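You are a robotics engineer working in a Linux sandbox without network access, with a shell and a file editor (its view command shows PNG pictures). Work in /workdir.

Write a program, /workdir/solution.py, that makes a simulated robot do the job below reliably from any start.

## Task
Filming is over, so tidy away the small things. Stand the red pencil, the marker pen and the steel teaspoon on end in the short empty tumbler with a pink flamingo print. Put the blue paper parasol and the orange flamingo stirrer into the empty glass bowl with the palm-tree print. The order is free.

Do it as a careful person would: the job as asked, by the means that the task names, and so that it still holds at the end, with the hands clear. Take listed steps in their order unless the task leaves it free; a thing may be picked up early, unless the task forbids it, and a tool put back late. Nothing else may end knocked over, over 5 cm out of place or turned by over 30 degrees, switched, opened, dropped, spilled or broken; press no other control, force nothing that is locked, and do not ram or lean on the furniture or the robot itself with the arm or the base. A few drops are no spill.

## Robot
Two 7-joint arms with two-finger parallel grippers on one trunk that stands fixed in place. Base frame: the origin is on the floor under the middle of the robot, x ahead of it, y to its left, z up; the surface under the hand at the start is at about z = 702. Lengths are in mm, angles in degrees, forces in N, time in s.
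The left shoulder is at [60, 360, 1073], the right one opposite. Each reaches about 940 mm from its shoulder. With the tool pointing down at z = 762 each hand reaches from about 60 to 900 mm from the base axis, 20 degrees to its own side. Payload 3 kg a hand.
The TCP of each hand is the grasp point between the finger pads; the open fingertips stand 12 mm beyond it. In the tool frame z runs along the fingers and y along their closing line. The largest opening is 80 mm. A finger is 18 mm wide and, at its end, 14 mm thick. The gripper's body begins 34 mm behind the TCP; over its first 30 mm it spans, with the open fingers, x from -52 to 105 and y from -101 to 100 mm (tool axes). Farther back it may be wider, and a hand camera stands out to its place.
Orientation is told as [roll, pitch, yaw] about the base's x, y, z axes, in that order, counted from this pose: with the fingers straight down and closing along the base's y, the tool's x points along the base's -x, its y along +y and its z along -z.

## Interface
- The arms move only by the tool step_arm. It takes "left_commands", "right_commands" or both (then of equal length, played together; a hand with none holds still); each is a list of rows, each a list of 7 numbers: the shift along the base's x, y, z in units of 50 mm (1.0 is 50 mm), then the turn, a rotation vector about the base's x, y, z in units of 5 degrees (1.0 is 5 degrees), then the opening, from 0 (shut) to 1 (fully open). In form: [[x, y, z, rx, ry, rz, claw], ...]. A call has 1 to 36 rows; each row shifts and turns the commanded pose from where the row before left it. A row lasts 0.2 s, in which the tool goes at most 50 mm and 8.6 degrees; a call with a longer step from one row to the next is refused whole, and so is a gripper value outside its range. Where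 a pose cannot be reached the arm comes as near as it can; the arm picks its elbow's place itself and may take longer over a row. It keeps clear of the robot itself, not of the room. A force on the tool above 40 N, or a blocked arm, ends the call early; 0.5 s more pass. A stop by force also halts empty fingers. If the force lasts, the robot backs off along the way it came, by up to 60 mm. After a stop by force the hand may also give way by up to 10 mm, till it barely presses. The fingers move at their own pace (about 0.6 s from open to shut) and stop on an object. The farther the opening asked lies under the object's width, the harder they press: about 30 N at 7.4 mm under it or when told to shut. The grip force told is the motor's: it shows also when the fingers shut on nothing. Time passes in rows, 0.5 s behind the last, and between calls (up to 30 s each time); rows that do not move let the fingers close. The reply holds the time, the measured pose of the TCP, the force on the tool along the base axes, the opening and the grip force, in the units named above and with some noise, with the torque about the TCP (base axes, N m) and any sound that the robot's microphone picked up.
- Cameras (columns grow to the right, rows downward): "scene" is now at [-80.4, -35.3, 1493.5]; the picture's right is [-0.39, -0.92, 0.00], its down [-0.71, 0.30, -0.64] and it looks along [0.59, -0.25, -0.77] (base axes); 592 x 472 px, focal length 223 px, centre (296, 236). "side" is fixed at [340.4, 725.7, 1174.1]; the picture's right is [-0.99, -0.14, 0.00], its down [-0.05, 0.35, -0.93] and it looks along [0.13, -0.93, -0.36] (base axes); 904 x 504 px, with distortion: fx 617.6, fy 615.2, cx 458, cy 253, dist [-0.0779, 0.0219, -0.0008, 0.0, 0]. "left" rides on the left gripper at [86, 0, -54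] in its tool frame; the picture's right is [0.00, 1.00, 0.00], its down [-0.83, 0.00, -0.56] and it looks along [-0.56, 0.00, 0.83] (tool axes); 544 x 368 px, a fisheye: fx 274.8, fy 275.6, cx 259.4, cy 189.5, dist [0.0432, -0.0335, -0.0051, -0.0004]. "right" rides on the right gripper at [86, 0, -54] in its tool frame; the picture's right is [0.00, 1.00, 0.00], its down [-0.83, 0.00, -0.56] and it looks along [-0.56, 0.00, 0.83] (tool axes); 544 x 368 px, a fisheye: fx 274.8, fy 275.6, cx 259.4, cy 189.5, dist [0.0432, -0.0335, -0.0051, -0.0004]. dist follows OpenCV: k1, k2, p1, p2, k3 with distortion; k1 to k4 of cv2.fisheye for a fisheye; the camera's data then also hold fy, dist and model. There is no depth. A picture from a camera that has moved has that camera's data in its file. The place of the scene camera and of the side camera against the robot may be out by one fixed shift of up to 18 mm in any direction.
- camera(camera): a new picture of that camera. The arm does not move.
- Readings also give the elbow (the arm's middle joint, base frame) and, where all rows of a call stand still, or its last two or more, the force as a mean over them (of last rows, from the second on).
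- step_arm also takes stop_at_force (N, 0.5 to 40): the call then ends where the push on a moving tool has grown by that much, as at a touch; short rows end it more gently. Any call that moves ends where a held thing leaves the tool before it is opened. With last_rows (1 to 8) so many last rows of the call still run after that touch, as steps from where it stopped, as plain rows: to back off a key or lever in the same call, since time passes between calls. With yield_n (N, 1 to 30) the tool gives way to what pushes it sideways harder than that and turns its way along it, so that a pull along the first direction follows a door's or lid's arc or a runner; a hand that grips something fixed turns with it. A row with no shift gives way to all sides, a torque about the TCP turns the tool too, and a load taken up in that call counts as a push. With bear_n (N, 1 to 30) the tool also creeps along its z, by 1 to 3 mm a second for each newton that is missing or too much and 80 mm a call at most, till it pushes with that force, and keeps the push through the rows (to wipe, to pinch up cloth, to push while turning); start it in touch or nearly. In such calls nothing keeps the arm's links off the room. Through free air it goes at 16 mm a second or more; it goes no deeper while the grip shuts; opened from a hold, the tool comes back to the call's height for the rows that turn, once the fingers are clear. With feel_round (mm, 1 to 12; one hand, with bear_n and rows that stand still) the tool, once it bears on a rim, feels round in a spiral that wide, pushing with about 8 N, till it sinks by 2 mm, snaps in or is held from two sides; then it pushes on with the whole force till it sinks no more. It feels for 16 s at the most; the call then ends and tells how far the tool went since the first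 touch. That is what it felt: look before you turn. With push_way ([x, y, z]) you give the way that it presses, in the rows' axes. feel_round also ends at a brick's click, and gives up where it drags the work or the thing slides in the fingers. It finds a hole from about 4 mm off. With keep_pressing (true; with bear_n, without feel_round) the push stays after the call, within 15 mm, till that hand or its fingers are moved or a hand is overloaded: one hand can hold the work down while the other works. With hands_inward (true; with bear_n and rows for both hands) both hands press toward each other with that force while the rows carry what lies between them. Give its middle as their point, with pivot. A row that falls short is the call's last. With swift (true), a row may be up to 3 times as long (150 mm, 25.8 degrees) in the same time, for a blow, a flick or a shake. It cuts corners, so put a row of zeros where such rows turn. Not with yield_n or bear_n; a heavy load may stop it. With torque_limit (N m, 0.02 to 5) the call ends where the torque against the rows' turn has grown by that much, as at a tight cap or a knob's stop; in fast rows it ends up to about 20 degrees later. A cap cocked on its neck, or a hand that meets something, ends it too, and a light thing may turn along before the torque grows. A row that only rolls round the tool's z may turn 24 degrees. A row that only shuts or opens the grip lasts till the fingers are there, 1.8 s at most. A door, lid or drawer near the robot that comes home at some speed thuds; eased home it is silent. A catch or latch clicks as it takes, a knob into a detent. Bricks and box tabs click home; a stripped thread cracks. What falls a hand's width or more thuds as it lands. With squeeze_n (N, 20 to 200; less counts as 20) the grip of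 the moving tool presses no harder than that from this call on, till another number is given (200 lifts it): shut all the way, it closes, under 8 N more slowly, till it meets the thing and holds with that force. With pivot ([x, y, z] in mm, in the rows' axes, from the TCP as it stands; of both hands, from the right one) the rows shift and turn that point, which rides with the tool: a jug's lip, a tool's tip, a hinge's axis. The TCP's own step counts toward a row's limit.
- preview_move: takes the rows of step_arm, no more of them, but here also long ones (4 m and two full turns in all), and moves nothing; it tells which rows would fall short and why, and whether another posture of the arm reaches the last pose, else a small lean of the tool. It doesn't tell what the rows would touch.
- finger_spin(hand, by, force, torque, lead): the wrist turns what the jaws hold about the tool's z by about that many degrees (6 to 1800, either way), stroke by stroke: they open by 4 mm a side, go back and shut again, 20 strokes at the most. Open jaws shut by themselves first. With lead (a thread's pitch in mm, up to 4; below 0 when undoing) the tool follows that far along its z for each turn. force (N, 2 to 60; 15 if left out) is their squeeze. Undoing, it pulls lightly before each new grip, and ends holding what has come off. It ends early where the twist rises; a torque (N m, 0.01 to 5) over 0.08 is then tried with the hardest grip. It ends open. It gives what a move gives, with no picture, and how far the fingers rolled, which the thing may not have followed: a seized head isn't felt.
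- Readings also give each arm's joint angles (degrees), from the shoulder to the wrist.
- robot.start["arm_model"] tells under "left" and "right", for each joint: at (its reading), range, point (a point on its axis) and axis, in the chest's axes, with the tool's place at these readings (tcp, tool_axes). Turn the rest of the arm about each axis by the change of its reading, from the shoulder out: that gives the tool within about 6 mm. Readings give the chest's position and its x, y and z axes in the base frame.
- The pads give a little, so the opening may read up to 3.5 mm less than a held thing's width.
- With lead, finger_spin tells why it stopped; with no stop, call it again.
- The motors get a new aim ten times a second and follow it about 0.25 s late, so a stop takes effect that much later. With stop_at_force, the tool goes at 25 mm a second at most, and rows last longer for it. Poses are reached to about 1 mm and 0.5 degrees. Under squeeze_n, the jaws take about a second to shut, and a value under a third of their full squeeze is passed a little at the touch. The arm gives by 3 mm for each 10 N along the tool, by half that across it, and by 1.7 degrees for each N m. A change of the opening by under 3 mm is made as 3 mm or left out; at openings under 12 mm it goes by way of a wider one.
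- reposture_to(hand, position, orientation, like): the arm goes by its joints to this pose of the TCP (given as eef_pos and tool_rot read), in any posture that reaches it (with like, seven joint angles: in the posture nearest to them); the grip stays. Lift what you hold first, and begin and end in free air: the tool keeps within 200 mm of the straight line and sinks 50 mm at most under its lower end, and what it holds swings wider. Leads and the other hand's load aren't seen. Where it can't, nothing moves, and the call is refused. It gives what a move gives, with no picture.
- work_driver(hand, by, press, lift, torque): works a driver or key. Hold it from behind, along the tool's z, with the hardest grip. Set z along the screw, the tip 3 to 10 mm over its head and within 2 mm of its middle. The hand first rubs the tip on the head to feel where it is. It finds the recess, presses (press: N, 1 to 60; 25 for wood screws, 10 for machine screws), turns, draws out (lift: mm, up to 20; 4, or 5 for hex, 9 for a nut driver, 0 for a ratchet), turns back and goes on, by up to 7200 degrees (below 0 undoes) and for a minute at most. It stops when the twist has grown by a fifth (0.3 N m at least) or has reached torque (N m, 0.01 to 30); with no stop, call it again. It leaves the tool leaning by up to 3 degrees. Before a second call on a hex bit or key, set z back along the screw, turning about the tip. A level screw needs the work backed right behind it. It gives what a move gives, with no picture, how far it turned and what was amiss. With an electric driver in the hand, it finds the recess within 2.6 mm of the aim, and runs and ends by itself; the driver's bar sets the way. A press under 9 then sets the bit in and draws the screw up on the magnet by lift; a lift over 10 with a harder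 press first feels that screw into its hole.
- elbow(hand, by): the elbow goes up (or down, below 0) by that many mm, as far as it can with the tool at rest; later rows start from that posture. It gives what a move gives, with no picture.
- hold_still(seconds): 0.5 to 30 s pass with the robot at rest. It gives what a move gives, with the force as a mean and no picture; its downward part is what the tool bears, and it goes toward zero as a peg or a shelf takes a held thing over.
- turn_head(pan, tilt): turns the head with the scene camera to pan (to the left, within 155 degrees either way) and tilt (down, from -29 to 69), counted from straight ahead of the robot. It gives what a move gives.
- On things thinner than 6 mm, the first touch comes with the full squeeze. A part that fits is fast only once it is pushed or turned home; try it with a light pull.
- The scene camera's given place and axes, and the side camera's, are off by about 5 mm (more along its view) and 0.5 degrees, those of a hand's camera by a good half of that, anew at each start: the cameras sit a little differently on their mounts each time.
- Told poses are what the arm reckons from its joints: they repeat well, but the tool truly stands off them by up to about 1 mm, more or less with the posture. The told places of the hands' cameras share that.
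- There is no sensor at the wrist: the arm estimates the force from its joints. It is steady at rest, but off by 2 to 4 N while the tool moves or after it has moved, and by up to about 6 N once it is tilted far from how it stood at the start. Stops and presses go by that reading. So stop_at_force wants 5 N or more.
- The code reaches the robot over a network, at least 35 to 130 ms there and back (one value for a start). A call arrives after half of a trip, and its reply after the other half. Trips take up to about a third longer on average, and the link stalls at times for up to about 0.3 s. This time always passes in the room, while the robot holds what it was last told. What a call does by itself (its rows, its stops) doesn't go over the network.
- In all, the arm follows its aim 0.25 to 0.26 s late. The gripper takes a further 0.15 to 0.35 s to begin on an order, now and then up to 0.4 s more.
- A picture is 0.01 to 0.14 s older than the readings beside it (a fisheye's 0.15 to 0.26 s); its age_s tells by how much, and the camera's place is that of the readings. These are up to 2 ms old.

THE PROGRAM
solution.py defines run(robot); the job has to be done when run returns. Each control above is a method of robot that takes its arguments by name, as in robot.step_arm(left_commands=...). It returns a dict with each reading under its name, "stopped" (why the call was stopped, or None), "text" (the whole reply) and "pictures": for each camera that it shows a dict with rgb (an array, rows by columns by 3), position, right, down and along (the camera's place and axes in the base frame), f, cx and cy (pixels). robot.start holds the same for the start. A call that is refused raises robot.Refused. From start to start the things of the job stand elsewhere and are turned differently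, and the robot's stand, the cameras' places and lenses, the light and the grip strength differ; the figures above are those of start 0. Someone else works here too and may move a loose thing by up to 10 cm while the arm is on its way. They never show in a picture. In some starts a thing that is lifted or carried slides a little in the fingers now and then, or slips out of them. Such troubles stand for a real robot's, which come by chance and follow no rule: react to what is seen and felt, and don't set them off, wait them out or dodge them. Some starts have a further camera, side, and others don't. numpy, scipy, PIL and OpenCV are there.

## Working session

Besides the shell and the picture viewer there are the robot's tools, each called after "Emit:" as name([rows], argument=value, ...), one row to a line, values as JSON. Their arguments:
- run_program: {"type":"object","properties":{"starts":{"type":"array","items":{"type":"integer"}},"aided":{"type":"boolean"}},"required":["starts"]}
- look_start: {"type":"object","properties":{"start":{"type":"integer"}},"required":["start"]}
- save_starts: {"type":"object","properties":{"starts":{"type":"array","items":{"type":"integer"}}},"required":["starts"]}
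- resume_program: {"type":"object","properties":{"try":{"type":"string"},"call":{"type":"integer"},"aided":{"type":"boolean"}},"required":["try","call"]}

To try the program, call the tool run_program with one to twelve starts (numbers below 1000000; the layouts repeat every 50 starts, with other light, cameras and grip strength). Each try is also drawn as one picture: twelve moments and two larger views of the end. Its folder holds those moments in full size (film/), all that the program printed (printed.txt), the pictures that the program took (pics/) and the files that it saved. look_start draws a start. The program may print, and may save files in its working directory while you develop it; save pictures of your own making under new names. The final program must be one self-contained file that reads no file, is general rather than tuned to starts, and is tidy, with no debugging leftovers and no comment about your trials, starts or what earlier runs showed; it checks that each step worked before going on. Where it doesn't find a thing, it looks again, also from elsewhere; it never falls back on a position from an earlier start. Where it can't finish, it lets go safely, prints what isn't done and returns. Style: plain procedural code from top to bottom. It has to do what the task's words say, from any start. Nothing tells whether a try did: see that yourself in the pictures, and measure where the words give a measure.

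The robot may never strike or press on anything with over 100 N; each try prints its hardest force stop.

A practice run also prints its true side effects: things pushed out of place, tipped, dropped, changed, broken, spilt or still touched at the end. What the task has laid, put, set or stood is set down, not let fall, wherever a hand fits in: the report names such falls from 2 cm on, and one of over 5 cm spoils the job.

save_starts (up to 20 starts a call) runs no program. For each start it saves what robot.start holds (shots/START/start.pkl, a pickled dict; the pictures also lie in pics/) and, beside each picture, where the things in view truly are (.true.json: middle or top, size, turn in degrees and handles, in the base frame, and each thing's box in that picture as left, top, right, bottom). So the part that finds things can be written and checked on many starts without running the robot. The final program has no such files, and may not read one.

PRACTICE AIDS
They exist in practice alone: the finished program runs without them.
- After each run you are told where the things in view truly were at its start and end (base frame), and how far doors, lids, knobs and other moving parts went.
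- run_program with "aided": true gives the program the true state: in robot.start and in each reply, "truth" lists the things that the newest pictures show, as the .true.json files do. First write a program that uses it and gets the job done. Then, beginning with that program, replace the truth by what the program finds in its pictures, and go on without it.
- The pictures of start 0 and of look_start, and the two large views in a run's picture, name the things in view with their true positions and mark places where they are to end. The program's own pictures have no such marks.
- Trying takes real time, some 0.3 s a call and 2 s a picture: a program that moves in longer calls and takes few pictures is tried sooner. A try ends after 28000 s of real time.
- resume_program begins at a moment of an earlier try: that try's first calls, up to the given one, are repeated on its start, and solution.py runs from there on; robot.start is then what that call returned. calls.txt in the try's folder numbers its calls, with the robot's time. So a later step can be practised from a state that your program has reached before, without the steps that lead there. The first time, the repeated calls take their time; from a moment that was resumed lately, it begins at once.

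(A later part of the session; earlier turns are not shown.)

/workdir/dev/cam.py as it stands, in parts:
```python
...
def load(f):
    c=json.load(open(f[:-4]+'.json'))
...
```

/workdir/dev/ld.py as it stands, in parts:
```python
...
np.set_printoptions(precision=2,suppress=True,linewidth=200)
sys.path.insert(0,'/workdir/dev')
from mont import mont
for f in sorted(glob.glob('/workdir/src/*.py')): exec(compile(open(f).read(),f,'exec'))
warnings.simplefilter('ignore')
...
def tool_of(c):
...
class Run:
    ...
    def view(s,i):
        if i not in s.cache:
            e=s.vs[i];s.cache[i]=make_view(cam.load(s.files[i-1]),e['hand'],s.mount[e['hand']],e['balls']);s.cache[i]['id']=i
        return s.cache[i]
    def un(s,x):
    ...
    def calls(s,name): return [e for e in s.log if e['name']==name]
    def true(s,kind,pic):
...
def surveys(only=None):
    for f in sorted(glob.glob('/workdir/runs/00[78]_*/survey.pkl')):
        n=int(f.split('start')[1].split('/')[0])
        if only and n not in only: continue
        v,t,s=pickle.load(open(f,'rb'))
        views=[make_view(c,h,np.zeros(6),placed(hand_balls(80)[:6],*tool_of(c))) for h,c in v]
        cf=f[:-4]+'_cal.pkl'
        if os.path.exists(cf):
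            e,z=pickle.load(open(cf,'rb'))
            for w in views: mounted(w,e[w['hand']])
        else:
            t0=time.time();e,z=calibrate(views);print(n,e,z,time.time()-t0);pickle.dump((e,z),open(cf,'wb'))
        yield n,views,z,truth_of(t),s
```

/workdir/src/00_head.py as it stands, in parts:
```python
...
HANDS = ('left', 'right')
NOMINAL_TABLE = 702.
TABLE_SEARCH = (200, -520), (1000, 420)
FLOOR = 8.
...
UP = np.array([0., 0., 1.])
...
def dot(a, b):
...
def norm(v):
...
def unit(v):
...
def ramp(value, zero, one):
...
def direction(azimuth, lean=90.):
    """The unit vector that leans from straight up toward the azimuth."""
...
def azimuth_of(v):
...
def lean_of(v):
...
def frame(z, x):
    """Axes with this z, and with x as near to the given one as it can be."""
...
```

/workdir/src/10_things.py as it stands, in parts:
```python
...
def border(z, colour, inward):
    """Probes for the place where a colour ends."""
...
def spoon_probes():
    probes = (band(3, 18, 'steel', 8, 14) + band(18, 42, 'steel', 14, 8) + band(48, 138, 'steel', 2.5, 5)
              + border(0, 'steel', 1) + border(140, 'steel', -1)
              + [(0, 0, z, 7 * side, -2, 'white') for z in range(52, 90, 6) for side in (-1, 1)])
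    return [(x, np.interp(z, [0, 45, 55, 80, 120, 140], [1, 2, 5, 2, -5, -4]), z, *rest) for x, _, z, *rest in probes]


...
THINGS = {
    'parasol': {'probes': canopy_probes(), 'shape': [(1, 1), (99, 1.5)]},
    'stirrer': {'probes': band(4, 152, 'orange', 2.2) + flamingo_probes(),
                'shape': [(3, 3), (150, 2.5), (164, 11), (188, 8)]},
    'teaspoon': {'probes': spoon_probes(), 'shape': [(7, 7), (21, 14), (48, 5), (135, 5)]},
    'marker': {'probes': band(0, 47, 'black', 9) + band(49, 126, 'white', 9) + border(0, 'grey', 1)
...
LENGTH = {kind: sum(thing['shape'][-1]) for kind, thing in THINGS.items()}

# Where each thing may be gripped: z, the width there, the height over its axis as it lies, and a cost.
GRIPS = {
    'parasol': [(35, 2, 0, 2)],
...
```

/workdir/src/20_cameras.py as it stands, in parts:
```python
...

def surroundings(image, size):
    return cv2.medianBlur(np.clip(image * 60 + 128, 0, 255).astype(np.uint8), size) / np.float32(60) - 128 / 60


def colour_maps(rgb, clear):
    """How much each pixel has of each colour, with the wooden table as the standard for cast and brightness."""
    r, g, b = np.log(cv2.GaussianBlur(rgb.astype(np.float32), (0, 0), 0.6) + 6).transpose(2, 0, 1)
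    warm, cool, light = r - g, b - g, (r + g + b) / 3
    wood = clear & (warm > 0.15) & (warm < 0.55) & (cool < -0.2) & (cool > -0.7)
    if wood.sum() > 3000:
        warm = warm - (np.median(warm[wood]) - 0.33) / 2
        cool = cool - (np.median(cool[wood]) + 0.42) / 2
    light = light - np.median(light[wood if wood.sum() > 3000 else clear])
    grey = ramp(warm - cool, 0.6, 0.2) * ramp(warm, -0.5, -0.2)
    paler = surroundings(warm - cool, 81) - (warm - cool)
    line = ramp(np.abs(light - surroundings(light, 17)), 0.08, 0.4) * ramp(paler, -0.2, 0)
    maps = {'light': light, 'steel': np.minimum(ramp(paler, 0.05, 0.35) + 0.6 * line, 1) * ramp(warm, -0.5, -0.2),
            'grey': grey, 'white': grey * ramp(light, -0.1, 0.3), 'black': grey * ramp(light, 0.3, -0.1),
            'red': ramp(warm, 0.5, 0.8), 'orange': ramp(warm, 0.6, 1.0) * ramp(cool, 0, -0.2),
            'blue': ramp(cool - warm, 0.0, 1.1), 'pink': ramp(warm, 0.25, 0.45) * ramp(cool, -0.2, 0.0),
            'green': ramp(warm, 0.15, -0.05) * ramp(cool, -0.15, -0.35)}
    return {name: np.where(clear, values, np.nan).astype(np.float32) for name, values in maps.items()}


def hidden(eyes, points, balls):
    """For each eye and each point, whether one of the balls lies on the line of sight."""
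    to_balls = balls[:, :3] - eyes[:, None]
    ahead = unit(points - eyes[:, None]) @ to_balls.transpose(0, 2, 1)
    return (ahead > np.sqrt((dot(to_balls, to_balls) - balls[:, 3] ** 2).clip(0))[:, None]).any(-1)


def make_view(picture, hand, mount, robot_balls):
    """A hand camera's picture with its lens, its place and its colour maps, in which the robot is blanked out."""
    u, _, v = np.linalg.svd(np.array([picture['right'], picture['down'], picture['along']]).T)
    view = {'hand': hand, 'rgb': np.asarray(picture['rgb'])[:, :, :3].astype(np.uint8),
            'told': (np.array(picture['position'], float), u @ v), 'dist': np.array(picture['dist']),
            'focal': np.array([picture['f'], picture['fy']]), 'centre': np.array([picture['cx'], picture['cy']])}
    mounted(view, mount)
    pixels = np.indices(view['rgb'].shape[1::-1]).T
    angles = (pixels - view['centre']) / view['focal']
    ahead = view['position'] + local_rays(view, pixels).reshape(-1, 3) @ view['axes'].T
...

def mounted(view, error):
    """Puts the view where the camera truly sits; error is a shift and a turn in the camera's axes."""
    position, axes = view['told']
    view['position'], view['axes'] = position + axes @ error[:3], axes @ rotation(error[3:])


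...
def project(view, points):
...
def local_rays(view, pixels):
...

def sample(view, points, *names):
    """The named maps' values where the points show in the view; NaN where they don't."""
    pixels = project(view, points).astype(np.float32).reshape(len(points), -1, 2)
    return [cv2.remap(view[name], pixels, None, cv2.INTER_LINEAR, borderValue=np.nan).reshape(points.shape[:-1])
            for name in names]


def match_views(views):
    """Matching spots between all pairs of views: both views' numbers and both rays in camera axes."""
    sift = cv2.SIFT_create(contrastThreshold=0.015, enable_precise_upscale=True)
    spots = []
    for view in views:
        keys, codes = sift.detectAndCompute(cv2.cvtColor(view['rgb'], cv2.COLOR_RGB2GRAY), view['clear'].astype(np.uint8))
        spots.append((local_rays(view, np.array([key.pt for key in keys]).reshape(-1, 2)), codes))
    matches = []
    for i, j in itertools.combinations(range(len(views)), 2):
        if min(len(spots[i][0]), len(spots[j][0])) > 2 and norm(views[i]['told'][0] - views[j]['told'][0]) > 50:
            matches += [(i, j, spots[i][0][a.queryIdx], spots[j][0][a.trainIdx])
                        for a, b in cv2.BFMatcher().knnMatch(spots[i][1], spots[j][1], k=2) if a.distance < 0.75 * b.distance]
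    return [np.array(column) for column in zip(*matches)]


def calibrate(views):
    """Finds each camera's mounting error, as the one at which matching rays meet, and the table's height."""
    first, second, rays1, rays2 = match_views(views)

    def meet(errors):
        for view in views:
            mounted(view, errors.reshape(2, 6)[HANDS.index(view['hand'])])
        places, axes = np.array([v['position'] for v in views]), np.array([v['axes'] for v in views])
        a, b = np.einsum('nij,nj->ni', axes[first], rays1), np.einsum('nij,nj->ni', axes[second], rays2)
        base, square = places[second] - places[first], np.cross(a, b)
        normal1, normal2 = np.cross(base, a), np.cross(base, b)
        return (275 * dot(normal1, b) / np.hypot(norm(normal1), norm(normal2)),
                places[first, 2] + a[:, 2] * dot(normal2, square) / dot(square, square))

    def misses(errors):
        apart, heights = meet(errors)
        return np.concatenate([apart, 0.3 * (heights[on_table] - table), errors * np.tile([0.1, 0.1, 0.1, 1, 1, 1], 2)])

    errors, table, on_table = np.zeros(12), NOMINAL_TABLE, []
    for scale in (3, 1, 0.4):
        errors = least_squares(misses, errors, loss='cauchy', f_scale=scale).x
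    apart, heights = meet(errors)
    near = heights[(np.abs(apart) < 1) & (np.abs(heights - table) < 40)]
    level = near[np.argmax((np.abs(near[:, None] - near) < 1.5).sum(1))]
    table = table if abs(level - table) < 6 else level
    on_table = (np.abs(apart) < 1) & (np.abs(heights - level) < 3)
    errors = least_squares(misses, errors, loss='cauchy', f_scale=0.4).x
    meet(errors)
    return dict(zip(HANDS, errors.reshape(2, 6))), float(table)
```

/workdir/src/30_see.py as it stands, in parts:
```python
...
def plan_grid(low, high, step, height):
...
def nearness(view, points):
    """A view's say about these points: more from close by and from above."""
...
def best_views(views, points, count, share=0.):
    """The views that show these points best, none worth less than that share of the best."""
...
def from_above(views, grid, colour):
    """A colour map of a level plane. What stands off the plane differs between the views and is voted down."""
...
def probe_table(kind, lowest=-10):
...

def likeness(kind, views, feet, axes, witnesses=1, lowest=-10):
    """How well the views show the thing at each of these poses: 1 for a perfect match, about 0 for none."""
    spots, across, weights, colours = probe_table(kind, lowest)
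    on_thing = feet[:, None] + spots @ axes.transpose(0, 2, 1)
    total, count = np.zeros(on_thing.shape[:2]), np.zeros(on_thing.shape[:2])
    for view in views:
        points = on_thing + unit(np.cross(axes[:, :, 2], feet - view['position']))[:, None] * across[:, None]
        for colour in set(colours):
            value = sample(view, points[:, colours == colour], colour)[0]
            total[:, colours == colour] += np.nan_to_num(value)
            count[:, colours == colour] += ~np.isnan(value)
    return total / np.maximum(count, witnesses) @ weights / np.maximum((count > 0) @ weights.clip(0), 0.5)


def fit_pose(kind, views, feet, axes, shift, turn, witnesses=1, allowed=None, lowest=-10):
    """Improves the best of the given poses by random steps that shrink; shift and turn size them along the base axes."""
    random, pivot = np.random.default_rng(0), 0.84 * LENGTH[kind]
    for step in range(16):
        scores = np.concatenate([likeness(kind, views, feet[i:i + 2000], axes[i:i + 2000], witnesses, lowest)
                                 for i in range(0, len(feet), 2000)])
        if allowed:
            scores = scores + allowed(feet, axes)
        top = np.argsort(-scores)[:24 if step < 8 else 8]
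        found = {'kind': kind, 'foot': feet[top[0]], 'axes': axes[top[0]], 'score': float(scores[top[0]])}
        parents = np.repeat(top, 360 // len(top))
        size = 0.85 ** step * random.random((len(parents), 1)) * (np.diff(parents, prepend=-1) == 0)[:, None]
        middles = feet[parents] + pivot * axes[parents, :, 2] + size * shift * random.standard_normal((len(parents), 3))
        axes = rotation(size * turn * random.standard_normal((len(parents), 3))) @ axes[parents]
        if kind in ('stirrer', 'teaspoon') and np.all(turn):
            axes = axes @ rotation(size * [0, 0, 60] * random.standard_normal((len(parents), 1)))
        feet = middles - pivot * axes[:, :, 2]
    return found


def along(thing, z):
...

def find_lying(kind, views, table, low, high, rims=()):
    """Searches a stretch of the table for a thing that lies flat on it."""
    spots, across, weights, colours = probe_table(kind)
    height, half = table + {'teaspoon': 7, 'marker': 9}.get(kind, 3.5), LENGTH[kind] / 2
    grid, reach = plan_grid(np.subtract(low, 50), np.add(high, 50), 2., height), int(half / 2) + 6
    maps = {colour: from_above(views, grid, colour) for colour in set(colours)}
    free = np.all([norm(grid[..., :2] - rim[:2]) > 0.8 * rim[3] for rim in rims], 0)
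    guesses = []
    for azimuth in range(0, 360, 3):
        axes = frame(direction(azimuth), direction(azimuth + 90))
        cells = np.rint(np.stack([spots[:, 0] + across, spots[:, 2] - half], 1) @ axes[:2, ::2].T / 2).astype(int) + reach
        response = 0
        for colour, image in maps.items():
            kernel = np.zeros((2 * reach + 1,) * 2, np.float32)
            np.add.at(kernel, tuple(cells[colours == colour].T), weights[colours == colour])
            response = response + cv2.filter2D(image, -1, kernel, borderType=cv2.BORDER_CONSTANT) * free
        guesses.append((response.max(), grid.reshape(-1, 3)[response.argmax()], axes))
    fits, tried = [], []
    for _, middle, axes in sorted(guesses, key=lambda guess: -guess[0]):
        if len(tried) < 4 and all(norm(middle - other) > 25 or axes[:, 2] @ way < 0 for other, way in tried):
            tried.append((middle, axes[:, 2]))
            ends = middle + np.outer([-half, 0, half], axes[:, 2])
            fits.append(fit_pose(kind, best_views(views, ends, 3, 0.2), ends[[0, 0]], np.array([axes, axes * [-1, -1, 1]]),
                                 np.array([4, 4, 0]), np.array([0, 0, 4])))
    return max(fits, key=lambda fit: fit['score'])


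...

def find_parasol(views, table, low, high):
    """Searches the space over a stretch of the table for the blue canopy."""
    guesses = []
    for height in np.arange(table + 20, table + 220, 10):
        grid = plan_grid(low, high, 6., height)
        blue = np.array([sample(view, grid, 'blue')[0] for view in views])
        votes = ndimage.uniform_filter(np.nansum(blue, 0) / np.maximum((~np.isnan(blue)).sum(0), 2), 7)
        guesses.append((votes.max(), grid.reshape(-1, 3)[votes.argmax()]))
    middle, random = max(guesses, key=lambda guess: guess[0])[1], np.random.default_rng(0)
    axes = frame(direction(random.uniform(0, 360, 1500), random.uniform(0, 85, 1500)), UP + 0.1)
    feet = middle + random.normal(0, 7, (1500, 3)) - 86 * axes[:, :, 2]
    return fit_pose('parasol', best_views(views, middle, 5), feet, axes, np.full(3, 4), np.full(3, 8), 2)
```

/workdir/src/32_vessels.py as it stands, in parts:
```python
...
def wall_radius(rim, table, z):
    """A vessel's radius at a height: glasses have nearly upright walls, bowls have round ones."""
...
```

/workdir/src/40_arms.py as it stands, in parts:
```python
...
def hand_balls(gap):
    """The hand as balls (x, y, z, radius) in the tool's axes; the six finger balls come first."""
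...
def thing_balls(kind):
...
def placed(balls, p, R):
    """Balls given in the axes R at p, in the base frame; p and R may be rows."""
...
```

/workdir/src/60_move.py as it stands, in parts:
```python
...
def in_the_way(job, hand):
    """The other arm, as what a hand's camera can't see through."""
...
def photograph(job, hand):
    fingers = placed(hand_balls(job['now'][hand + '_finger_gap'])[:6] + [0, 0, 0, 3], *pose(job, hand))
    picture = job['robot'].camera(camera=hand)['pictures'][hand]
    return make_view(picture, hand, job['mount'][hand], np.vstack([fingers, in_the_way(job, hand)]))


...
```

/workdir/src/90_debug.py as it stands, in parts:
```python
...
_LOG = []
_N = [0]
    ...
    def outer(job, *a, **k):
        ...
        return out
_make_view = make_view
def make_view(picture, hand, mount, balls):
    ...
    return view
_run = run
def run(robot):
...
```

View /workdir/view/a.png

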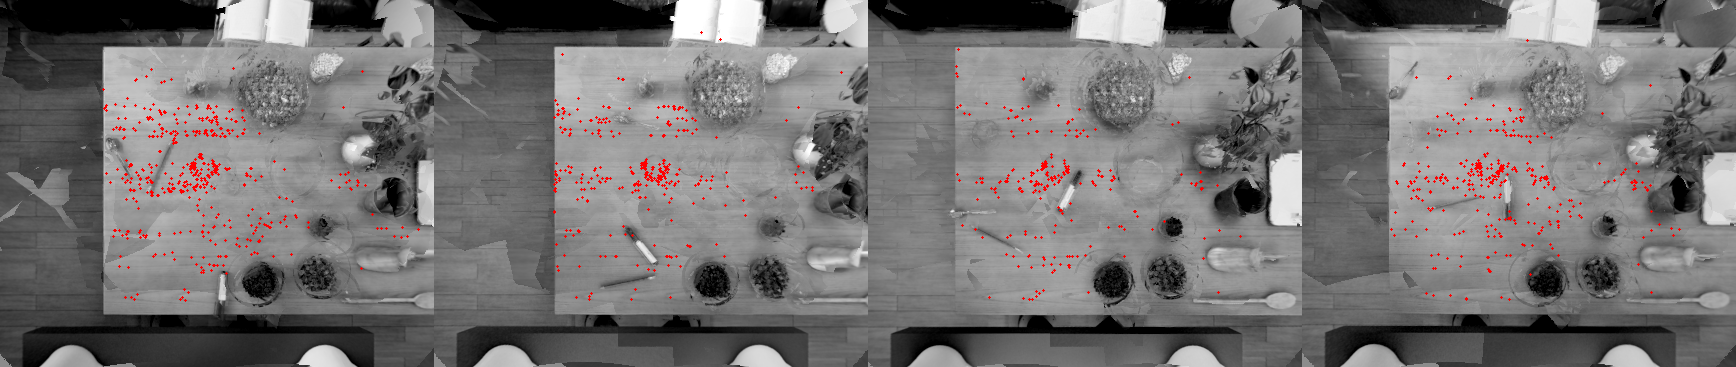

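```bash
cd /workdir && python3 - <<'EOF'
def sub(f,a,b,n=1):
    s=open(f).read(); assert s.count(a)>=1,(f,a); open(f,'w').write(s.replace(a,b,n))
def cut(f,a,b,new):
    s=open(f).read(); i=s.index(a); j=s.index(b,i) if b else len(s); open(f,'w').write(s[:i]+new+s[j:])
f='src/20_cameras.py'
cut(f,'def calibrate','','''def calibrate(views):
    """Finds each camera's mounting error, as the one at which matching rays meet; also the table's height and corners."""
    first, second, rays1, rays2 = match_views(views)

    def meet(errors):
        for view in views:
            mounted(view, errors.reshape(2, 6)[HANDS.index(view['hand'])])
        places, axes = np.array([v['position'] for v in views]), np.array([v['axes'] for v in views])
        a, b = np.einsum('nij,nj->ni', axes[first], rays1), np.einsum('nij,nj->ni', axes[second], rays2)
        base, square = places[second] - places[first], np.cross(a, b)
        normal1, normal2 = np.cross(base, a), np.cross(base, b)
        return (275 * dot(normal1, b) / np.hypot(norm(normal1), norm(normal2)),
                places[first] + a * (dot(normal2, square) / dot(square, square))[:, None])

    def misses(errors):
        apart, spots = meet(errors)
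        return np.r_[apart, 0.3 * (spots[on_table, 2] - table), errors * np.tile([0.1, 0.1, 0.1, 1, 1, 1], 2)]

    errors, table, on_table = np.zeros(12), NOMINAL_TABLE, []
    for scale in (3, 1, 0.4):
        errors = least_squares(misses, errors, loss='cauchy', f_scale=scale).x
    apart, spots = meet(errors)
    near = spots[(np.abs(apart) < 1) & (np.abs(spots[:, 2] - table) < 40), 2]
    level = near[np.argmax((np.abs(near[:, None] - near) < 1.5).sum(1))]
    table = table if abs(level - table) < 6 else float(level)
    on_table = (np.abs(apart) < 1) & (np.abs(spots[:, 2] - level) < 3)
    errors = least_squares(misses, errors, loss='cauchy', f_scale=0.4).x
    corners = np.percentile(meet(errors)[1][on_table, :2], [0.4, 99.6], axis=0)
    return dict(zip(HANDS, errors.reshape(2, 6))), table, corners
''')
f='src/30_see.py'
cut(f,'def find_lying','def find_parasol','''def find_lying(kind, views, table, low, high, rims):
    """Searches for a thing that lies flat with its middle in this stretch of the table."""
    spots, across, weights, colours = probe_table(kind)
    height, half = table + LYING_HEIGHT[kind], LENGTH[kind] / 2
    grid, reach = plan_grid(low - half, high + half, 2., height), int(half / 2) + 6
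    maps = {colour: from_above(views, grid, colour) for colour in set(colours)}
    free = np.all((grid[..., :2] > low) & (grid[..., :2] < high), -1)
    for rim in rims:
        free &= norm(grid[..., :2] - rim[:2]) > 0.8 * rim[3]
    guesses = []
    for azimuth in range(0, 360, 3):
        axes = frame(direction(azimuth), direction(azimuth + 90))
        cells = np.rint(np.c_[spots[:, 0] + across, spots[:, 2] - half] @ axes[:2, ::2].T / 2).astype(int) + reach
        response = 0
        for colour, image in maps.items():
            kernel = np.zeros((2 * reach + 1,) * 2, np.float32)
            np.add.at(kernel, tuple(cells[colours == colour].T), weights[colours == colour])
            response = response + cv2.filter2D(image, -1, kernel, borderType=cv2.BORDER_CONSTANT)
        response[~free] = -1
        guesses.append((response.max(), grid.reshape(-1, 3)[response.argmax()], axes))
    fits, tried = [], []
    for _, middle, axes in sorted(guesses, key=lambda guess: -guess[0]):
        if len(tried) < 5 and all(norm(middle - other) > 25 or axes[:, 2] @ way < 0 for other, way in tried):
            tried.append((middle, axes[:, 2]))
            ends = middle + np.outer([-half, 0, half], axes[:, 2])
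            fits.append(fit_lying(kind, best_views(views, ends, 3, 0.15), ends[0], axes, 2))
    return max(fits, key=lambda fit: fit['score'])


def fit_lying(kind, views, foot, axes, witnesses):
    """Fits a lying thing near a pose, whichever side is up."""
    fit = fit_pose(kind, views, np.array([foot, foot]), np.array([axes, axes * [-1, -1, 1]]),
                   np.array([4, 4, 0]), np.array([0, 0, 4]), witnesses)
    return {**fit, 'where': 'table'}


def find_leaning(kind, views, table, rim):
    """Searches a vessel for a thing that stands in it, on either end; of a tall glass, only the top is looked at."""
    random, count, floor, tall = np.random.default_rng(0), 8000, table + FLOOR, rim[2] > table + 130
    thickness = THINGS[kind]['shape'][-1][1] if kind == 'marker' else 3

    def scatter(radius, z):
        return [*rim[:2], z] + direction(random.uniform(0, 360, count)) * radius * random.random((count, 1)) ** 0.2

    def allowed(feet, axes):
        ends, ways = lower_end(kind, feet, axes)
        at_rim = ends + ways * ((rim[2] - ends[:, 2]) / ways[:, 2].clip(0.05))[:, None]
        inside = rim[3] - thickness - norm(at_rim[:, :2] - rim[:2])
        astray = ((norm(ends[:, :2] - rim[:2]) - wall_radius(rim, table, ends[:, 2])).clip(0) + (-inside).clip(0)
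                  + (floor - ends[:, 2]).clip(0) + (ends[:, 2] - floor - 0.3 * rim[3]).clip(0))
        unsupported = (inside - 8).clip(0, 15) + (0 if tall else (22 - lean_of(ways)).clip(0))
        return -0.02 * astray - 0.01 * unsupported

    feet = scatter(wall_radius(rim, table, floor + 3) - thickness, floor + thickness)
    axes = frame(scatter(rim[3] - thickness - 2, rim[2]) - feet, random.standard_normal((count, 3)))
    if not tall:
        feet[::2], axes[::2] = feet[::2] + LENGTH[kind] * axes[::2, :, 2], axes[::2] * [-1, 1, -1]
    return fit_pose(kind, best_views(views, rim[:3], 4), feet, axes, np.full(3, 5), np.full(3, 6), 2, allowed,
                    115 if tall else -10)


''')
sub(f,'''def find_lying''','''def lower_end(kind, feet, axes):
    """For rows of poses, the thing's lower end and the way up along it."""
    upturned = axes[:, 2, 2:] < 0
    return feet + upturned * LENGTH[kind] * axes[:, :, 2], np.where(upturned, -1, 1) * axes[:, :, 2]


def find_lying''')
sub('src/10_things.py',"\n# Where each thing may be gripped","LYING_HEIGHT = {'stirrer': 3, 'teaspoon': 7, 'marker': 9, 'pencil': 3.5}\n\n# Where each thing may be gripped")
sub('dev/ld.py',"cf=f[:-4]+'_cal.pkl'","cf=f[:-4]+'_cal2.pkl'")
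sub('dev/ld.py',"e,z=pickle.load(open(cf,'rb'))","e,z,c=pickle.load(open(cf,'rb'))")
sub('dev/ld.py',"e,z=calibrate(views);print(n,e,z,time.time()-t0);pickle.dump((e,z),open(cf,'wb'))","e,z,c=calibrate(views);print(n,z,c.round().tolist(),time.time()-t0);pickle.dump((e,z,c),open(cf,'wb'))")
sub('dev/ld.py',"        yield n,views","        s['corners']=c\n        yield n,views")
EOF
cat > dev/t_ly.py <<'EOF'
import sys;sys.path.insert(0,'dev')
from ld import *
for n,views,z,T,s in surveys(list(map(int,sys.argv[1:]))):
    out=[];t0=time.time()
    lo,hi=np.maximum(s['corners'][0]-60,TABLE_SEARCH[0]),np.minimum(s['corners'][1]+60,TABLE_SEARCH[1])
    for k,name in (('pencil','pencil'),('marker','marker pen'),('teaspoon','teaspoon')):
        f=find_lying(k,views,z,lo,hi,[]);t=T[name]
        e=along(f,LENGTH[k]/2)-t['centre'];d=f['axes'][:,2]
        pv=[likeness(k,[v],f['foot'][None],f['axes'][None])[0] for v in best_views(views,along(f,np.array([0,70,140])),3,.15)]
        out.append('%.2f %s %.0f %.0f %.0f|'%(f['score'],np.array(pv),e@d,e@np.cross(UP,d),(azimuth_of(-d)-t['yaw']+180)%360-180))
    print(n,*out,round(time.time()-t0,1))
EOF
cat > dev/t_r.py <<'EOF'
import sys;sys.path.insert(0,'dev')
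from ld import *
for d in sys.argv[1:]:
    r=Run(d)
    for e in r.calls('recognise'):
        k,views,lo,hi=r.un(e['args']);job=e['job']
        if k not in('teaspoon','marker','pencil') or len(views)>5 or e['pic']>100: continue
        rim=job['rims']['tumbler']
        if np.any(rim[:2]<lo) or np.any(rim[:2]>hi): continue
        t=r.true(k,e['pic']);f=find_leaning(k,views,job['table'],rim)
        print(d[-2:],e['pic'],k[:4],len(views),'%.2f'%f['score'],(along(f,LENGTH[k]/2)-t['centre']).round(),'lean %d'%lean_of(f['axes'][:,2]),'true',t['tilt'],t['foot_top_z'])
EOF
python3 dev/t_ly.py & python3 dev/t_r.py 010_start0 010_start2 010_start4 010_start5 > /tmp/r.txt; wait; cat /tmp/r.txt
```

```text
21 702.0 [[254.0, -552.0], [912.0, 283.0]] 4.442974090576172
21 0.75 [0.95 0.95 0.92] 1 0 -0| 0.93 [0.95 0.94 0.88] -2 -1 0| 0.83 [0.88 0.63 0.87] 1 0 -0| 20.4
3 702.0 [[256.0, -573.0], [914.0, 286.0]] 4.750328779220581
3 0.81 [0.92 0.81 0.71] 11 1 179| 0.89 [0.94 0.83 0.88] -1 -2 -1| 0.62 [0.87 0.84 0.16] -1 1 1| 21.6
0 702.0 [[259.0, -528.0], [927.0, 241.0]] 4.091425657272339
0 0.69 [0.14 0.98 0.95] 0 -0 -1| 0.95 [0.96 0.96 0.94] 2 -1 -1| 0.84 [0.83 0.85 0.85] 1 -0 1| 16.8
14 702.0 [[252.0, -630.0], [918.0, 240.0]] 2.3533499240875244
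14 0.70 [0.98 0.79 0.33] 2 0 -0| 0.88 [0.93 0.84 0.87] 1 -1 1| 0.83 [0.87 0.76 0.85] 1 1 1| 16.4
15 702.0 [[256.0, -495.0], [914.0, 246.0]] 2.8324334621429443
15 0.77 [0.95 0.95 0.4 ] 1 1 -0| 0.92 [0.97 0.92 0.88] -0 -0 1| 0.82 [0.85 0.84 0.78] -1 -0 1| 15.9
19 702.0 [[254.0, -658.0], [830.0, 345.0]] 2.6280295848846436
19 0.79 [0.94 0.9  0.55] -1 -1 1| 0.92 [0.9  0.96 0.9 ] -2 -0 -1| 0.84 [0.85 0.9  0.77] 2 1 1| 15.7
26 702.0 [[255.0, -467.0], [925.0, 336.0]] 2.002408742904663
26 0.78 [0.39 0.98 0.96] -1 -1 -0| 0.90 [0.77 0.97 0.97] 1 -1 -1| 0.84 [0.76 0.91 0.83] 0 -0 0| 17.1
28 702.0 [[259.0, -505.0], [912.0, 280.0]] 2.143075942993164
28 0.96 [0.96 0.97 0.95] 2 0 -0| 0.84 [0.87 0.84 0.81] -1 -2 1| 0.83 [0.87 0.82 0.79] -1 0 0| 14.7
7 702.0 [[338.0, -607.0], [922.0, 318.0]] 1.7608659267425537
7 0.87 [0.96 0.95 0.71] 0 0 1| 0.94 [0.96 0.88 0.97] 0 -1 0| 0.82 [0.76 0.87 0.83] -0 -0 -0| 14.8
9 702.0 [[253.0, -462.0], [917.0, 316.0]] 2.6966147422790527
9 0.72 [0.95 0.95 0.27] -1 -1 0| 0.82 [0.67 0.96 0.84] 3 1 -2| 0.43 [0.58 0.17 0.6 ] -738 704 129| 16.1
t0 37 teas 2 0.63 [ 0.  1. -0.] lean 38 true 55 [706.0, 829.0]
t0 44 mark 2 0.74 [-0.  4.  4.] lean 22 true 65 [710.0, 841.0]
t0 44 teas 2 0.51 [21. 36.  1.] lean 31 true 59 [704.0, 834.0]
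t0 55 penc 2 0.95 [ 0.  1. -0.] lean 26 true 101 [709.0, 867.0]
t0 55 mark 2 0.75 [-2.  4.  2.] lean 21 true 68 [709.0, 843.0]
t0 55 teas 2 0.51 [21. 34. -4.] lean 35 true 65 [704.0, 838.0]
t2 56 teas 2 0.28 [  6. -28.   4.] lean 147 true 83 [703.0, 836.0]
t2 67 mark 2 0.64 [ 2.  2. -1.] lean 29 true 78 [709.0, 839.0]
t2 67 teas 2 0.56 [1. 1. 2.] lean 36 true 56 [705.0, 831.0]
t2 78 penc 2 0.68 [-2. -2.  0.] lean 31 true 66 [709.0, 861.0]
t2 78 mark 2 0.69 [ 1.  1. -2.] lean 27 true 76 [708.0, 839.0]
t2 78 teas 2 0.43 [-17.  11.   9.] lean 151 true 70 [702.0, 836.0]
t4 64 teas 2 0.68 [1. 3. 1.] lean 36 true 56 [706.0, 829.0]
t4 71 mark 2 0.52 [-0.  3.  3.] lean 155 true 64 [709.0, 839.0]
t4 72 mark 3 0.49 [1. 1. 2.] lean 153 true 64 [709.0, 839.0]
t4 73 mark 4 0.55 [ 1.  0. -3.] lean 154 true 64 [709.0, 839.0]
t4 73 teas 4 0.45 [26. 29. 11.] lean 29 true 58 [705.0, 833.0]
t4 93 penc 2 0.35 [-0. -1. -2.] lean 36 true 54 [709.0, 853.0]
t4 93 teas 2 0.59 [29. 24.  9.] lean 151 true 61 [706.0, 836.0]
t5 50 teas 2 0.33 [ 32. -16.   9.] lean 21 true 55 [705.0, 829.0]
t5 61 mark 2 0.26 [23. -7. -4.] lean 30 true 90 [711.0, 846.0]
t5 61 teas 2 0.54 [-0. -1. -1.] lean 36 true 56 [706.0, 830.0]
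t5 65 mark 4 0.43 [ 8. 10.  3.] lean 157 true 90 [711.0, 846.0]
t5 67 mark 2 0.31 [-5.  2.  3.] lean 156 true 90 [711.0, 846.0]
t5 68 mark 3 0.34 [1. 1. 1.] lean 155 true 90 [711.0, 846.0]
t5 72 mark 4 0.32 [11. 10.  2.] lean 23 true 90 [711.0, 846.0]
t5 76 penc 4 0.08 [ 184. -128.  794.] lean 154 true 144 [-2.0, 9.0]
```

```bash
cd /workdir && cat > dev/t_x.py <<'EOF'
import sys;sys.path.insert(0,'dev')
from ld import *
def crop(v,pt,size=60,z=3,maps=(),line=None):
    c=project(v,np.asarray(pt,float));o=[]
    for m in ('rgb',)+tuple(maps):
        im=v['rgb'][:,:,::-1] if m=='rgb' else np.dstack([np.nan_to_num(v[m],nan=.3)*255]*3).astype(np.uint8)
        M=np.array([[z,0,z*(size-c[0])],[0,z,z*(size-c[1])]]);im=cv2.warpAffine(im,M,(2*size*z,2*size*z),flags=cv2.INTER_CUBIC)
        if line is not None and m!='rgb':
            for q in project(v,line): cv2.circle(im,tuple(int(x) for x in (q-c+size)*z),2,(0,0,255),-1)
        o.append(im)
    return np.vstack(o)
if __name__=='__main__':
  row=[]
  for n,views,z,T,s in surveys([9]):
    t=T['teaspoon'];d=-direction(t['yaw']);foot=np.r_[t['centre'][:2],709]-70*d;ax=frame(d,np.cross(UP,d));print(t['centre'],t['yaw'])
    for v in best_views(views,foot+np.outer([0,70,140],d),3):
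        print(fit_lying('teaspoon',[v],foot,ax,1)['score'],nearness(v,foot)*1e6);row.append(crop(v,foot+70*d,50,2,['steel']))
  for d,pic in (('010_start0',44),('010_start2',56),('010_start4',93)):
    r=Run(d)
    for e in r.calls('recognise'):
        if e['pic']==pic and e['args'][0]=='teaspoon':
            views=r.un(e['args'][1]);rim=e['job']['rims']['tumbler'];f=find_leaning('teaspoon',views,702,rim)
            for v in views: row.append(crop(v,rim[:3]-10*UP,50,2,['steel'],along(f,np.arange(0,141,20))))
  cv2.imwrite('view/a.png',np.hstack(row))
EOF
python3 dev/t_x.py
```

```text
[905.0, 294.0, 709.0] 145.0
0.7005091692106608 4.044055442129326
0.5678569545348489 2.61983446852336
-0.3154233283001104 1.3088449970028142
```

View /workdir/view/a.png

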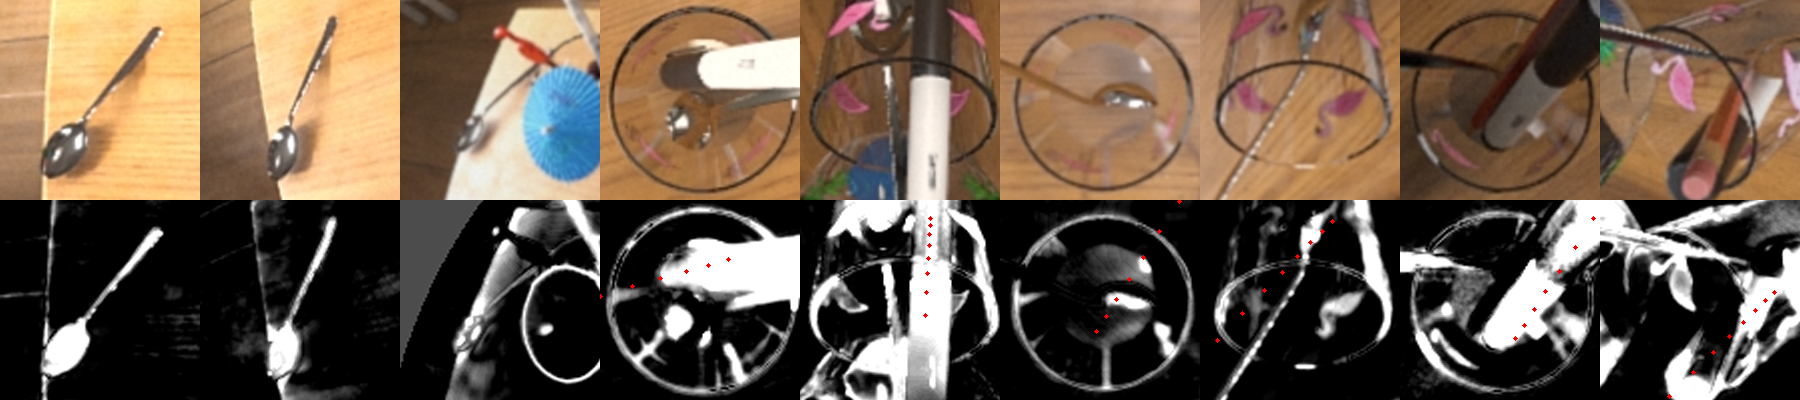

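```bash
cd /workdir && cat > dev/ed.py <<'EOF'
def sub(f,a,b,n=1):
    f='/workdir/'+f;s=open(f).read(); assert s.count(a)>=1,(f,a); open(f,'w').write(s.replace(a,b,n))
def cut(f,a,b,new):
    f='/workdir/'+f;s=open(f).read(); i=s.index(a); j=s.index(b,i) if b else len(s); open(f,'w').write(s[:i]+new+s[j:])
EOF
python3 - <<'EOF'
import sys;sys.path.insert(0,'/workdir/dev')
from ed import *
f='src/20_cameras.py'
cut(f,'def surroundings','def mounted','''def surroundings(image, size):
    return cv2.medianBlur(np.clip(image * 60 + 128, 0, 255).astype(np.uint8), size) / np.float32(60) - 128 / 60


def colour_maps(rgb, clear):
    """How much each pixel has of each colour, with the wooden table as the standard for cast and brightness."""
    r, g, b = np.log(cv2.GaussianBlur(rgb.astype(np.float32), (0, 0), 0.6) + 6).transpose(2, 0, 1)
    warm, cool, light = r - g, b - g, (r + g + b) / 3
    wood = clear & (warm > 0.15) & (warm < 0.55) & (cool < -0.2) & (cool > -0.7)
    if wood.sum() > 3000:
        warm = warm - (np.median(warm[wood]) - 0.33) / 2
        cool = cool - (np.median(cool[wood]) + 0.42) / 2
    light = light - np.median(light[wood if wood.sum() > 3000 else clear])
    grey = ramp(warm - cool, 0.6, 0.2) * ramp(warm, -0.5, -0.2)
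    paler = surroundings(warm - cool, 81) - (warm - cool)
    line = np.abs(light - surroundings(light, 17))
    steel = ramp(paler, 0.05, 0.35) + 0.6 * ramp(line, 0.08, 0.4) * ramp(paler, -0.2, 0)
    odd = np.hypot(light - surroundings(light, 25), warm - cool - surroundings(warm - cool, 25))
    return {'light': light, 'steel': np.minimum(steel, 1) * ramp(warm, -0.5, -0.2), 'odd': ramp(odd, 0.04, 0.25),
            'grey': grey, 'white': grey * ramp(light, -0.1, 0.3), 'black': grey * ramp(light, 0.3, -0.1),
            'red': ramp(warm, 0.5, 0.8), 'orange': ramp(warm, 0.6, 1.0) * ramp(cool, 0, -0.2),
            'blue': ramp(cool - warm, 0.0, 1.1), 'pink': ramp(warm, 0.25, 0.45) * ramp(cool, -0.2, 0.0),
            'green': ramp(warm, 0.15, -0.05) * ramp(cool, -0.15, -0.35)}


def make_view(picture, hand, mount):
    """A hand camera's picture with its lens, its place and its colour maps, which are NaN where it isn't clear."""
    u, _, v = np.linalg.svd(np.array([picture['right'], picture['down'], picture['along']]).T)
    view = {'hand': hand, 'rgb': np.asarray(picture['rgb'])[:, :, :3].astype(np.uint8),
            'told': (np.array(picture['position'], float), u @ v), 'dist': np.array(picture['dist']),
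            'focal': np.array([picture['f'], picture['fy']]), 'centre': np.array([picture['cx'], picture['cy']])}
    mounted(view, mount)
    pixels = np.indices(view['rgb'].shape[1::-1]).T
    angles = (pixels - view['centre']) / view['focal']
    view['rays'], view['clear'] = local_rays(view, pixels), (norm(angles) < 0.98) & (angles[..., 1] < 0.52)
    view['maps'] = colour_maps(view['rgb'], view['clear'])
    return view


def hidden(eyes, points, balls):
    """For each eye and each point, whether one of the balls (x, y, z, radius) lies on the line of sight."""
    to_balls = balls[:, :3] - eyes[:, None]
    ahead = unit(points - eyes[:, None]) @ to_balls.transpose(0, 2, 1)
    return (ahead > np.sqrt((dot(to_balls, to_balls) - balls[:, 3] ** 2).clip(0))[:, None]).any(-1)


def blanked(view, balls):
    """The view without what these balls cover."""
    points = view['position'] + view['rays'][::2, ::2].reshape(-1, 3) @ view['axes'].T
    covered = hidden(view['position'][None], points, balls).reshape(view['clear'][::2, ::2].shape)
    clear = view['clear'] & (cv2.resize(covered.astype(np.uint8), view['clear'].shape[::-1]) == 0)
    maps = {name: np.where(clear, values, np.nan).astype(np.float32) for name, values in view['maps'].items()}
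    return {**view, 'clear': clear, 'maps': maps}


''')
cut(f,'def sample','def match_views','''def sample(view, points, colour):
    """A colour map's values where the points show in the view; NaN where they don't."""
    pixels = project(view, points).astype(np.float32).reshape(len(points), -1, 2)
    return cv2.remap(view['maps'][colour], pixels, None, cv2.INTER_LINEAR, borderValue=np.nan).reshape(points.shape[:-1])


''')
import re,glob
for g in glob.glob('/workdir/src/*.py'):
    s=open(g).read();t=re.sub(r"(sample\(view, [^()]*\))\[0\]",r"\1",s)
    if t!=s: open(g,'w').write(t)
f='src/30_see.py'
cut(f,'def likeness','def fit_pose','''def likeness(kind, views, feet, axes, witnesses=1, lowest=-10):
    """How well the thing shows at each of these poses, as the mean of the best witnesses: 1 is a perfect match."""
    spots, across, weights, colours = probe_table(kind, lowest)
    on_thing = feet[:, None] + spots @ axes.transpose(0, 2, 1)
    scores, values = np.zeros((len(views) + witnesses, len(feet))), np.zeros(on_thing.shape[:2])
    for number, view in enumerate(views):
        points = on_thing + unit(np.cross(axes[:, :, 2], feet - view['position']))[:, None] * across[:, None]
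        for colour in set(colours):
            values[:, colours == colour] = sample(view, points[:, colours == colour], colour)
        scores[number] = np.nan_to_num(values) @ weights / np.maximum(~np.isnan(values) @ weights.clip(0), 0.6)
    return np.sort(scores, 0)[-witnesses:].mean(0)


''')
sub(f,"best_views(views, ends, 3, 0.15)","best_views(views, ends, 3)")
sub(f,"np.full(3, 6), 2, allowed,","np.full(3, 6), min(3, len(views)), allowed,")
sub(f,"np.full(3, 4), np.full(3, 8), 2)","np.full(3, 4), np.full(3, 8), min(4, len(views)))")
sub(f,"""        unsupported = (inside - 8).clip(0, 15) + (0 if tall else (22 - lean_of(ways)).clip(0))
        return -0.02 * astray - 0.01 * unsupported""","""        unsupported = (inside - 8).clip(0, 15) + (0 if tall else (25 - lean_of(ways)).clip(0))
        return -0.02 * astray - 0.01 * unsupported * (kind != 'marker')""")
sub(f,"    if not tall:\n","    if kind in EITHER_END:\n")
sub('src/10_things.py',"LYING_HEIGHT =","EITHER_END = ('marker', 'pencil')\nLYING_HEIGHT =")
sub('src/60_move.py',"make_view(picture, hand, job['mount'][hand], np.vstack([fingers, in_the_way(job, hand)]))","blanked(make_view(picture, hand, job['mount'][hand]), np.vstack([fingers, in_the_way(job, hand)]))")
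sub('dev/ld.py',"make_view(c,h,np.zeros(6),placed(hand_balls(80)[:6],*tool_of(c)))","blanked(make_view(c,h,np.zeros(6)),placed(hand_balls(80)[:6]+[0,0,0,3],*tool_of(c)))")
sub('dev/ld.py',"make_view(cam.load(s.files[i-1]),e['hand'],s.mount[e['hand']],e['balls'])","blanked(make_view(cam.load(s.files[i-1]),e['hand'],s.mount[e['hand']]),e['balls'])")
cut('src/90_debug.py','_make_view =','_run = run','''_blanked = blanked
def blanked(view, balls):
    fresh = 'id' not in view
    view = _blanked(view, balls)
    if fresh:
        view['id'] = _N[0]
        if _N[0]: _LOG.append({'name': 'view', 'pic': _N[0], 'hand': view['hand'], 'balls': balls})
    return view
''')
sub('dev/t_x.py',"v[m]","v['maps'][m]")
EOF
grep -n "sample(" src/*.py | cut -c1-150
cat > dev/t_r.py <<'EOF'
import sys;sys.path.insert(0,'dev')
from ld import *
base=THINGS['teaspoon']['probes']
for d in sys.argv[1:]:
    r=Run(d)
    for e in r.calls('recognise'):
        k,views,lo,hi=r.un(e['args'])[:4];job=e['job']
        if k not in('teaspoon',) or len(views)>5 or e['pic']>100: continue
        rim=job['rims']['tumbler']
        if np.any(rim[:2]<lo) or np.any(rim[:2]>hi): continue
        t=r.true(k,e['pic']);out=[]
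        balls=[np.c_[rim[:3]+(rim[3]-1)*direction(np.arange(0,360,3.)),np.full(120,1.5)]]
        for o in ('marker','pencil'):
            if norm(np.array(r.true(o,e['pic'])['centre'])-rim[:3])<50:
                f=find_leaning(o,views,702,rim);balls.append(placed(thing_balls(o)+[0,0,0,1],f['foot'],f['axes']))
        vs=[blanked(v,np.vstack(balls)) for v in views]
        for name in ('steel','odd','mix'):
            for v in vs: v['maps']['mix']=(v['maps']['steel']+v['maps']['odd'])/2
            THINGS['teaspoon']['probes']=[(*p[:5],name if p[5]=='steel' else p[5]) for p in base]
            f=find_leaning(k,vs,job['table'],rim);out.append('%.2f e%3d|'%(f['score'],norm(along(f,LENGTH[k]/2)-t['centre'])))
        print(d[-2:],e['pic'],len(views),len(balls),*out,'true',t['tilt'])
EOF
python3 dev/t_ly.py 9 3 0 26 14 & python3 dev/t_r.py 010_start0 010_start2 010_start4 010_start5 > /tmp/r.txt; wait; cat /tmp/r.txt
```

```text
src/20_cameras.py:85:def sample(view, points, colour):
src/30_see.py:17:    worth = [np.mean(nearness(view, points)) * np.mean(~np.isnan(sample(view, points, 'light'))) ** 3 for view in views]
src/30_see.py:23:    values = np.array([sample(view, grid, colour) for view in views])
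src/30_see.py:45:            values[:, colours == colour] = sample(view, points[:, colours == colour], colour)
src/30_see.py:146:        blue = np.array([sample(view, grid, 'blue') for view in views])
src/32_vessels.py:8:        light = sample(view, grid, 'light')
src/32_vessels.py:60:    return float(np.nan_to_num(np.nanmean([sample(view, points, colour) for view in views])))
src/32_vessels.py:76:        green = np.array([sample(view, grid, 'green') for view in views])
3 0.93 [1.   0.87 0.77] 1 -1 -0| 0.93 [0.95 0.79 0.91] -3 -1 -1| 0.86 [0.87 0.85 0.15] -0 1 1| 19.4
0 0.97 [0.12 0.98 0.96] -0 0 -1| 0.97 [0.95 0.98 0.9 ] 1 -1 -0| 0.85 [0.83 0.85 0.85] 1 -0 1| 18.0
14 0.89 [0.98 0.79 0.33] 2 0 -0| 0.91 [0.96 0.81 0.86] 2 -1 1| 0.86 [0.87 0.76 0.85] 1 1 1| 16.2
26 0.97 [0.38 0.98 0.96] -0 -1 -0| 0.97 [0.77 0.97 0.97] 1 -1 -1| 0.87 [0.74 0.91 0.84] 1 -0 0| 17.4
9 0.95 [0.96 0.94 0.27] -1 -2 0| 0.92 [0.59 0.96 0.88] 3 2 -2| 0.65 [0.61 0.1  0.69] -833 624 123| 15.7
t0 37 2 1 0.64 e  1| 0.61 e  1| 0.60 e  1| true 55
t0 44 2 2 0.55 e  2| 0.54 e  2| 0.52 e  4| true 59
t0 55 2 3 0.00 e 29| 0.00 e 29| 0.00 e 29| true 65
t2 56 2 1 0.27 e  6| 0.49 e  3| 0.34 e  5| true 83
t2 67 2 2 0.62 e  2| 0.72 e  2| 0.66 e  2| true 56
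t2 78 2 3 0.33 e  9| 0.49 e 17| 0.37 e 11| true 70
t4 64 2 1 0.68 e  2| 0.68 e  1| 0.64 e  5| true 56
t4 73 4 2 0.39 e  3| 0.38 e  3| 0.37 e  3| true 58
t4 93 2 3 0.28 e  4| 0.31 e 22| 0.30 e 15| true 61
t5 50 2 1 0.34 e 37| 0.38 e  6| 0.33 e 36| true 55
t5 61 2 2 0.27 e 14| 0.36 e 12| 0.29 e  3| true 56
```

```bash
cd /workdir && python3 - <<'EOF'
import sys;sys.path.insert(0,'/workdir/dev')
from ed import *
sub('src/10_things.py',"""border(140, 'steel', -1)
              + [(0, 0, z, 7 * side, -2, 'white') for z in range(52, 90, 6) for side in (-1, 1)])""","border(140, 'steel', -1))")
EOF
cat > dev/t_s.py <<'EOF'
import sys;sys.path.insert(0,'dev')
from t_x import *
row=[]
for n,views,z,T,s in surveys():
    lo,hi=np.maximum(s['corners'][0]-60,TABLE_SEARCH[0]),np.minimum(s['corners'][1]+60,TABLE_SEARCH[1])
    balls=[]
    for k,name in (('pencil','pencil'),('marker','marker pen')):
        t=T[name];d=-direction(t['yaw']);balls.append(placed(thing_balls(k)+[0,0,0,2],t['centre']-d*LENGTH[k]/2,frame(d,UP)))
    views=[blanked(v,np.vstack(balls)) for v in views]
    t=T['teaspoon'];rims=[];out=[]
    for i in range(2):
        f=find_lying('teaspoon',views,z,lo,hi,rims);m=along(f,70);rims.append(np.r_[m,70])
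        out.append('%.2f %s %s'%(f['score'],'TRUE' if norm(m-t['centre'])<8 else 'false',m.round()))
        if norm(m-t['centre'])>8: row.append(crop(best_views(views,m,1)[0],m,45,2,['steel'],along(f,np.arange(0,141,20))))
    print(n,*out)
cv2.imwrite('view/a.png',np.hstack(row))
EOF
python3 dev/t_s.py
```

```text
21 0.88 TRUE [676. 241. 709.] 0.72 false [ 249. -511.  709.]
3 0.86 TRUE [915. 151. 709.] 0.61 false [ 250. -522.  709.]
0 0.85 TRUE [780.  -7. 709.] 0.53 false [768. -55. 709.]
14 0.86 TRUE [821.  70. 709.] 0.59 false [866.  84. 709.]
15 0.85 TRUE [574. -83. 709.] 0.54 false [ 531. -105.  709.]
19 0.88 TRUE [839. 248. 709.] 0.61 false [ 250. -489.  709.]
26 0.87 TRUE [511. 284. 709.] 0.68 false [ 246. -500.  709.]
28 0.85 TRUE [756.  25. 709.] 0.72 false [ 249. -510.  709.]
7 0.85 TRUE [539. 260. 709.] 0.55 false [489. 269. 709.]
9 0.68 TRUE [907. 292. 709.] 0.65 false [ 249. -514.  709.]
```

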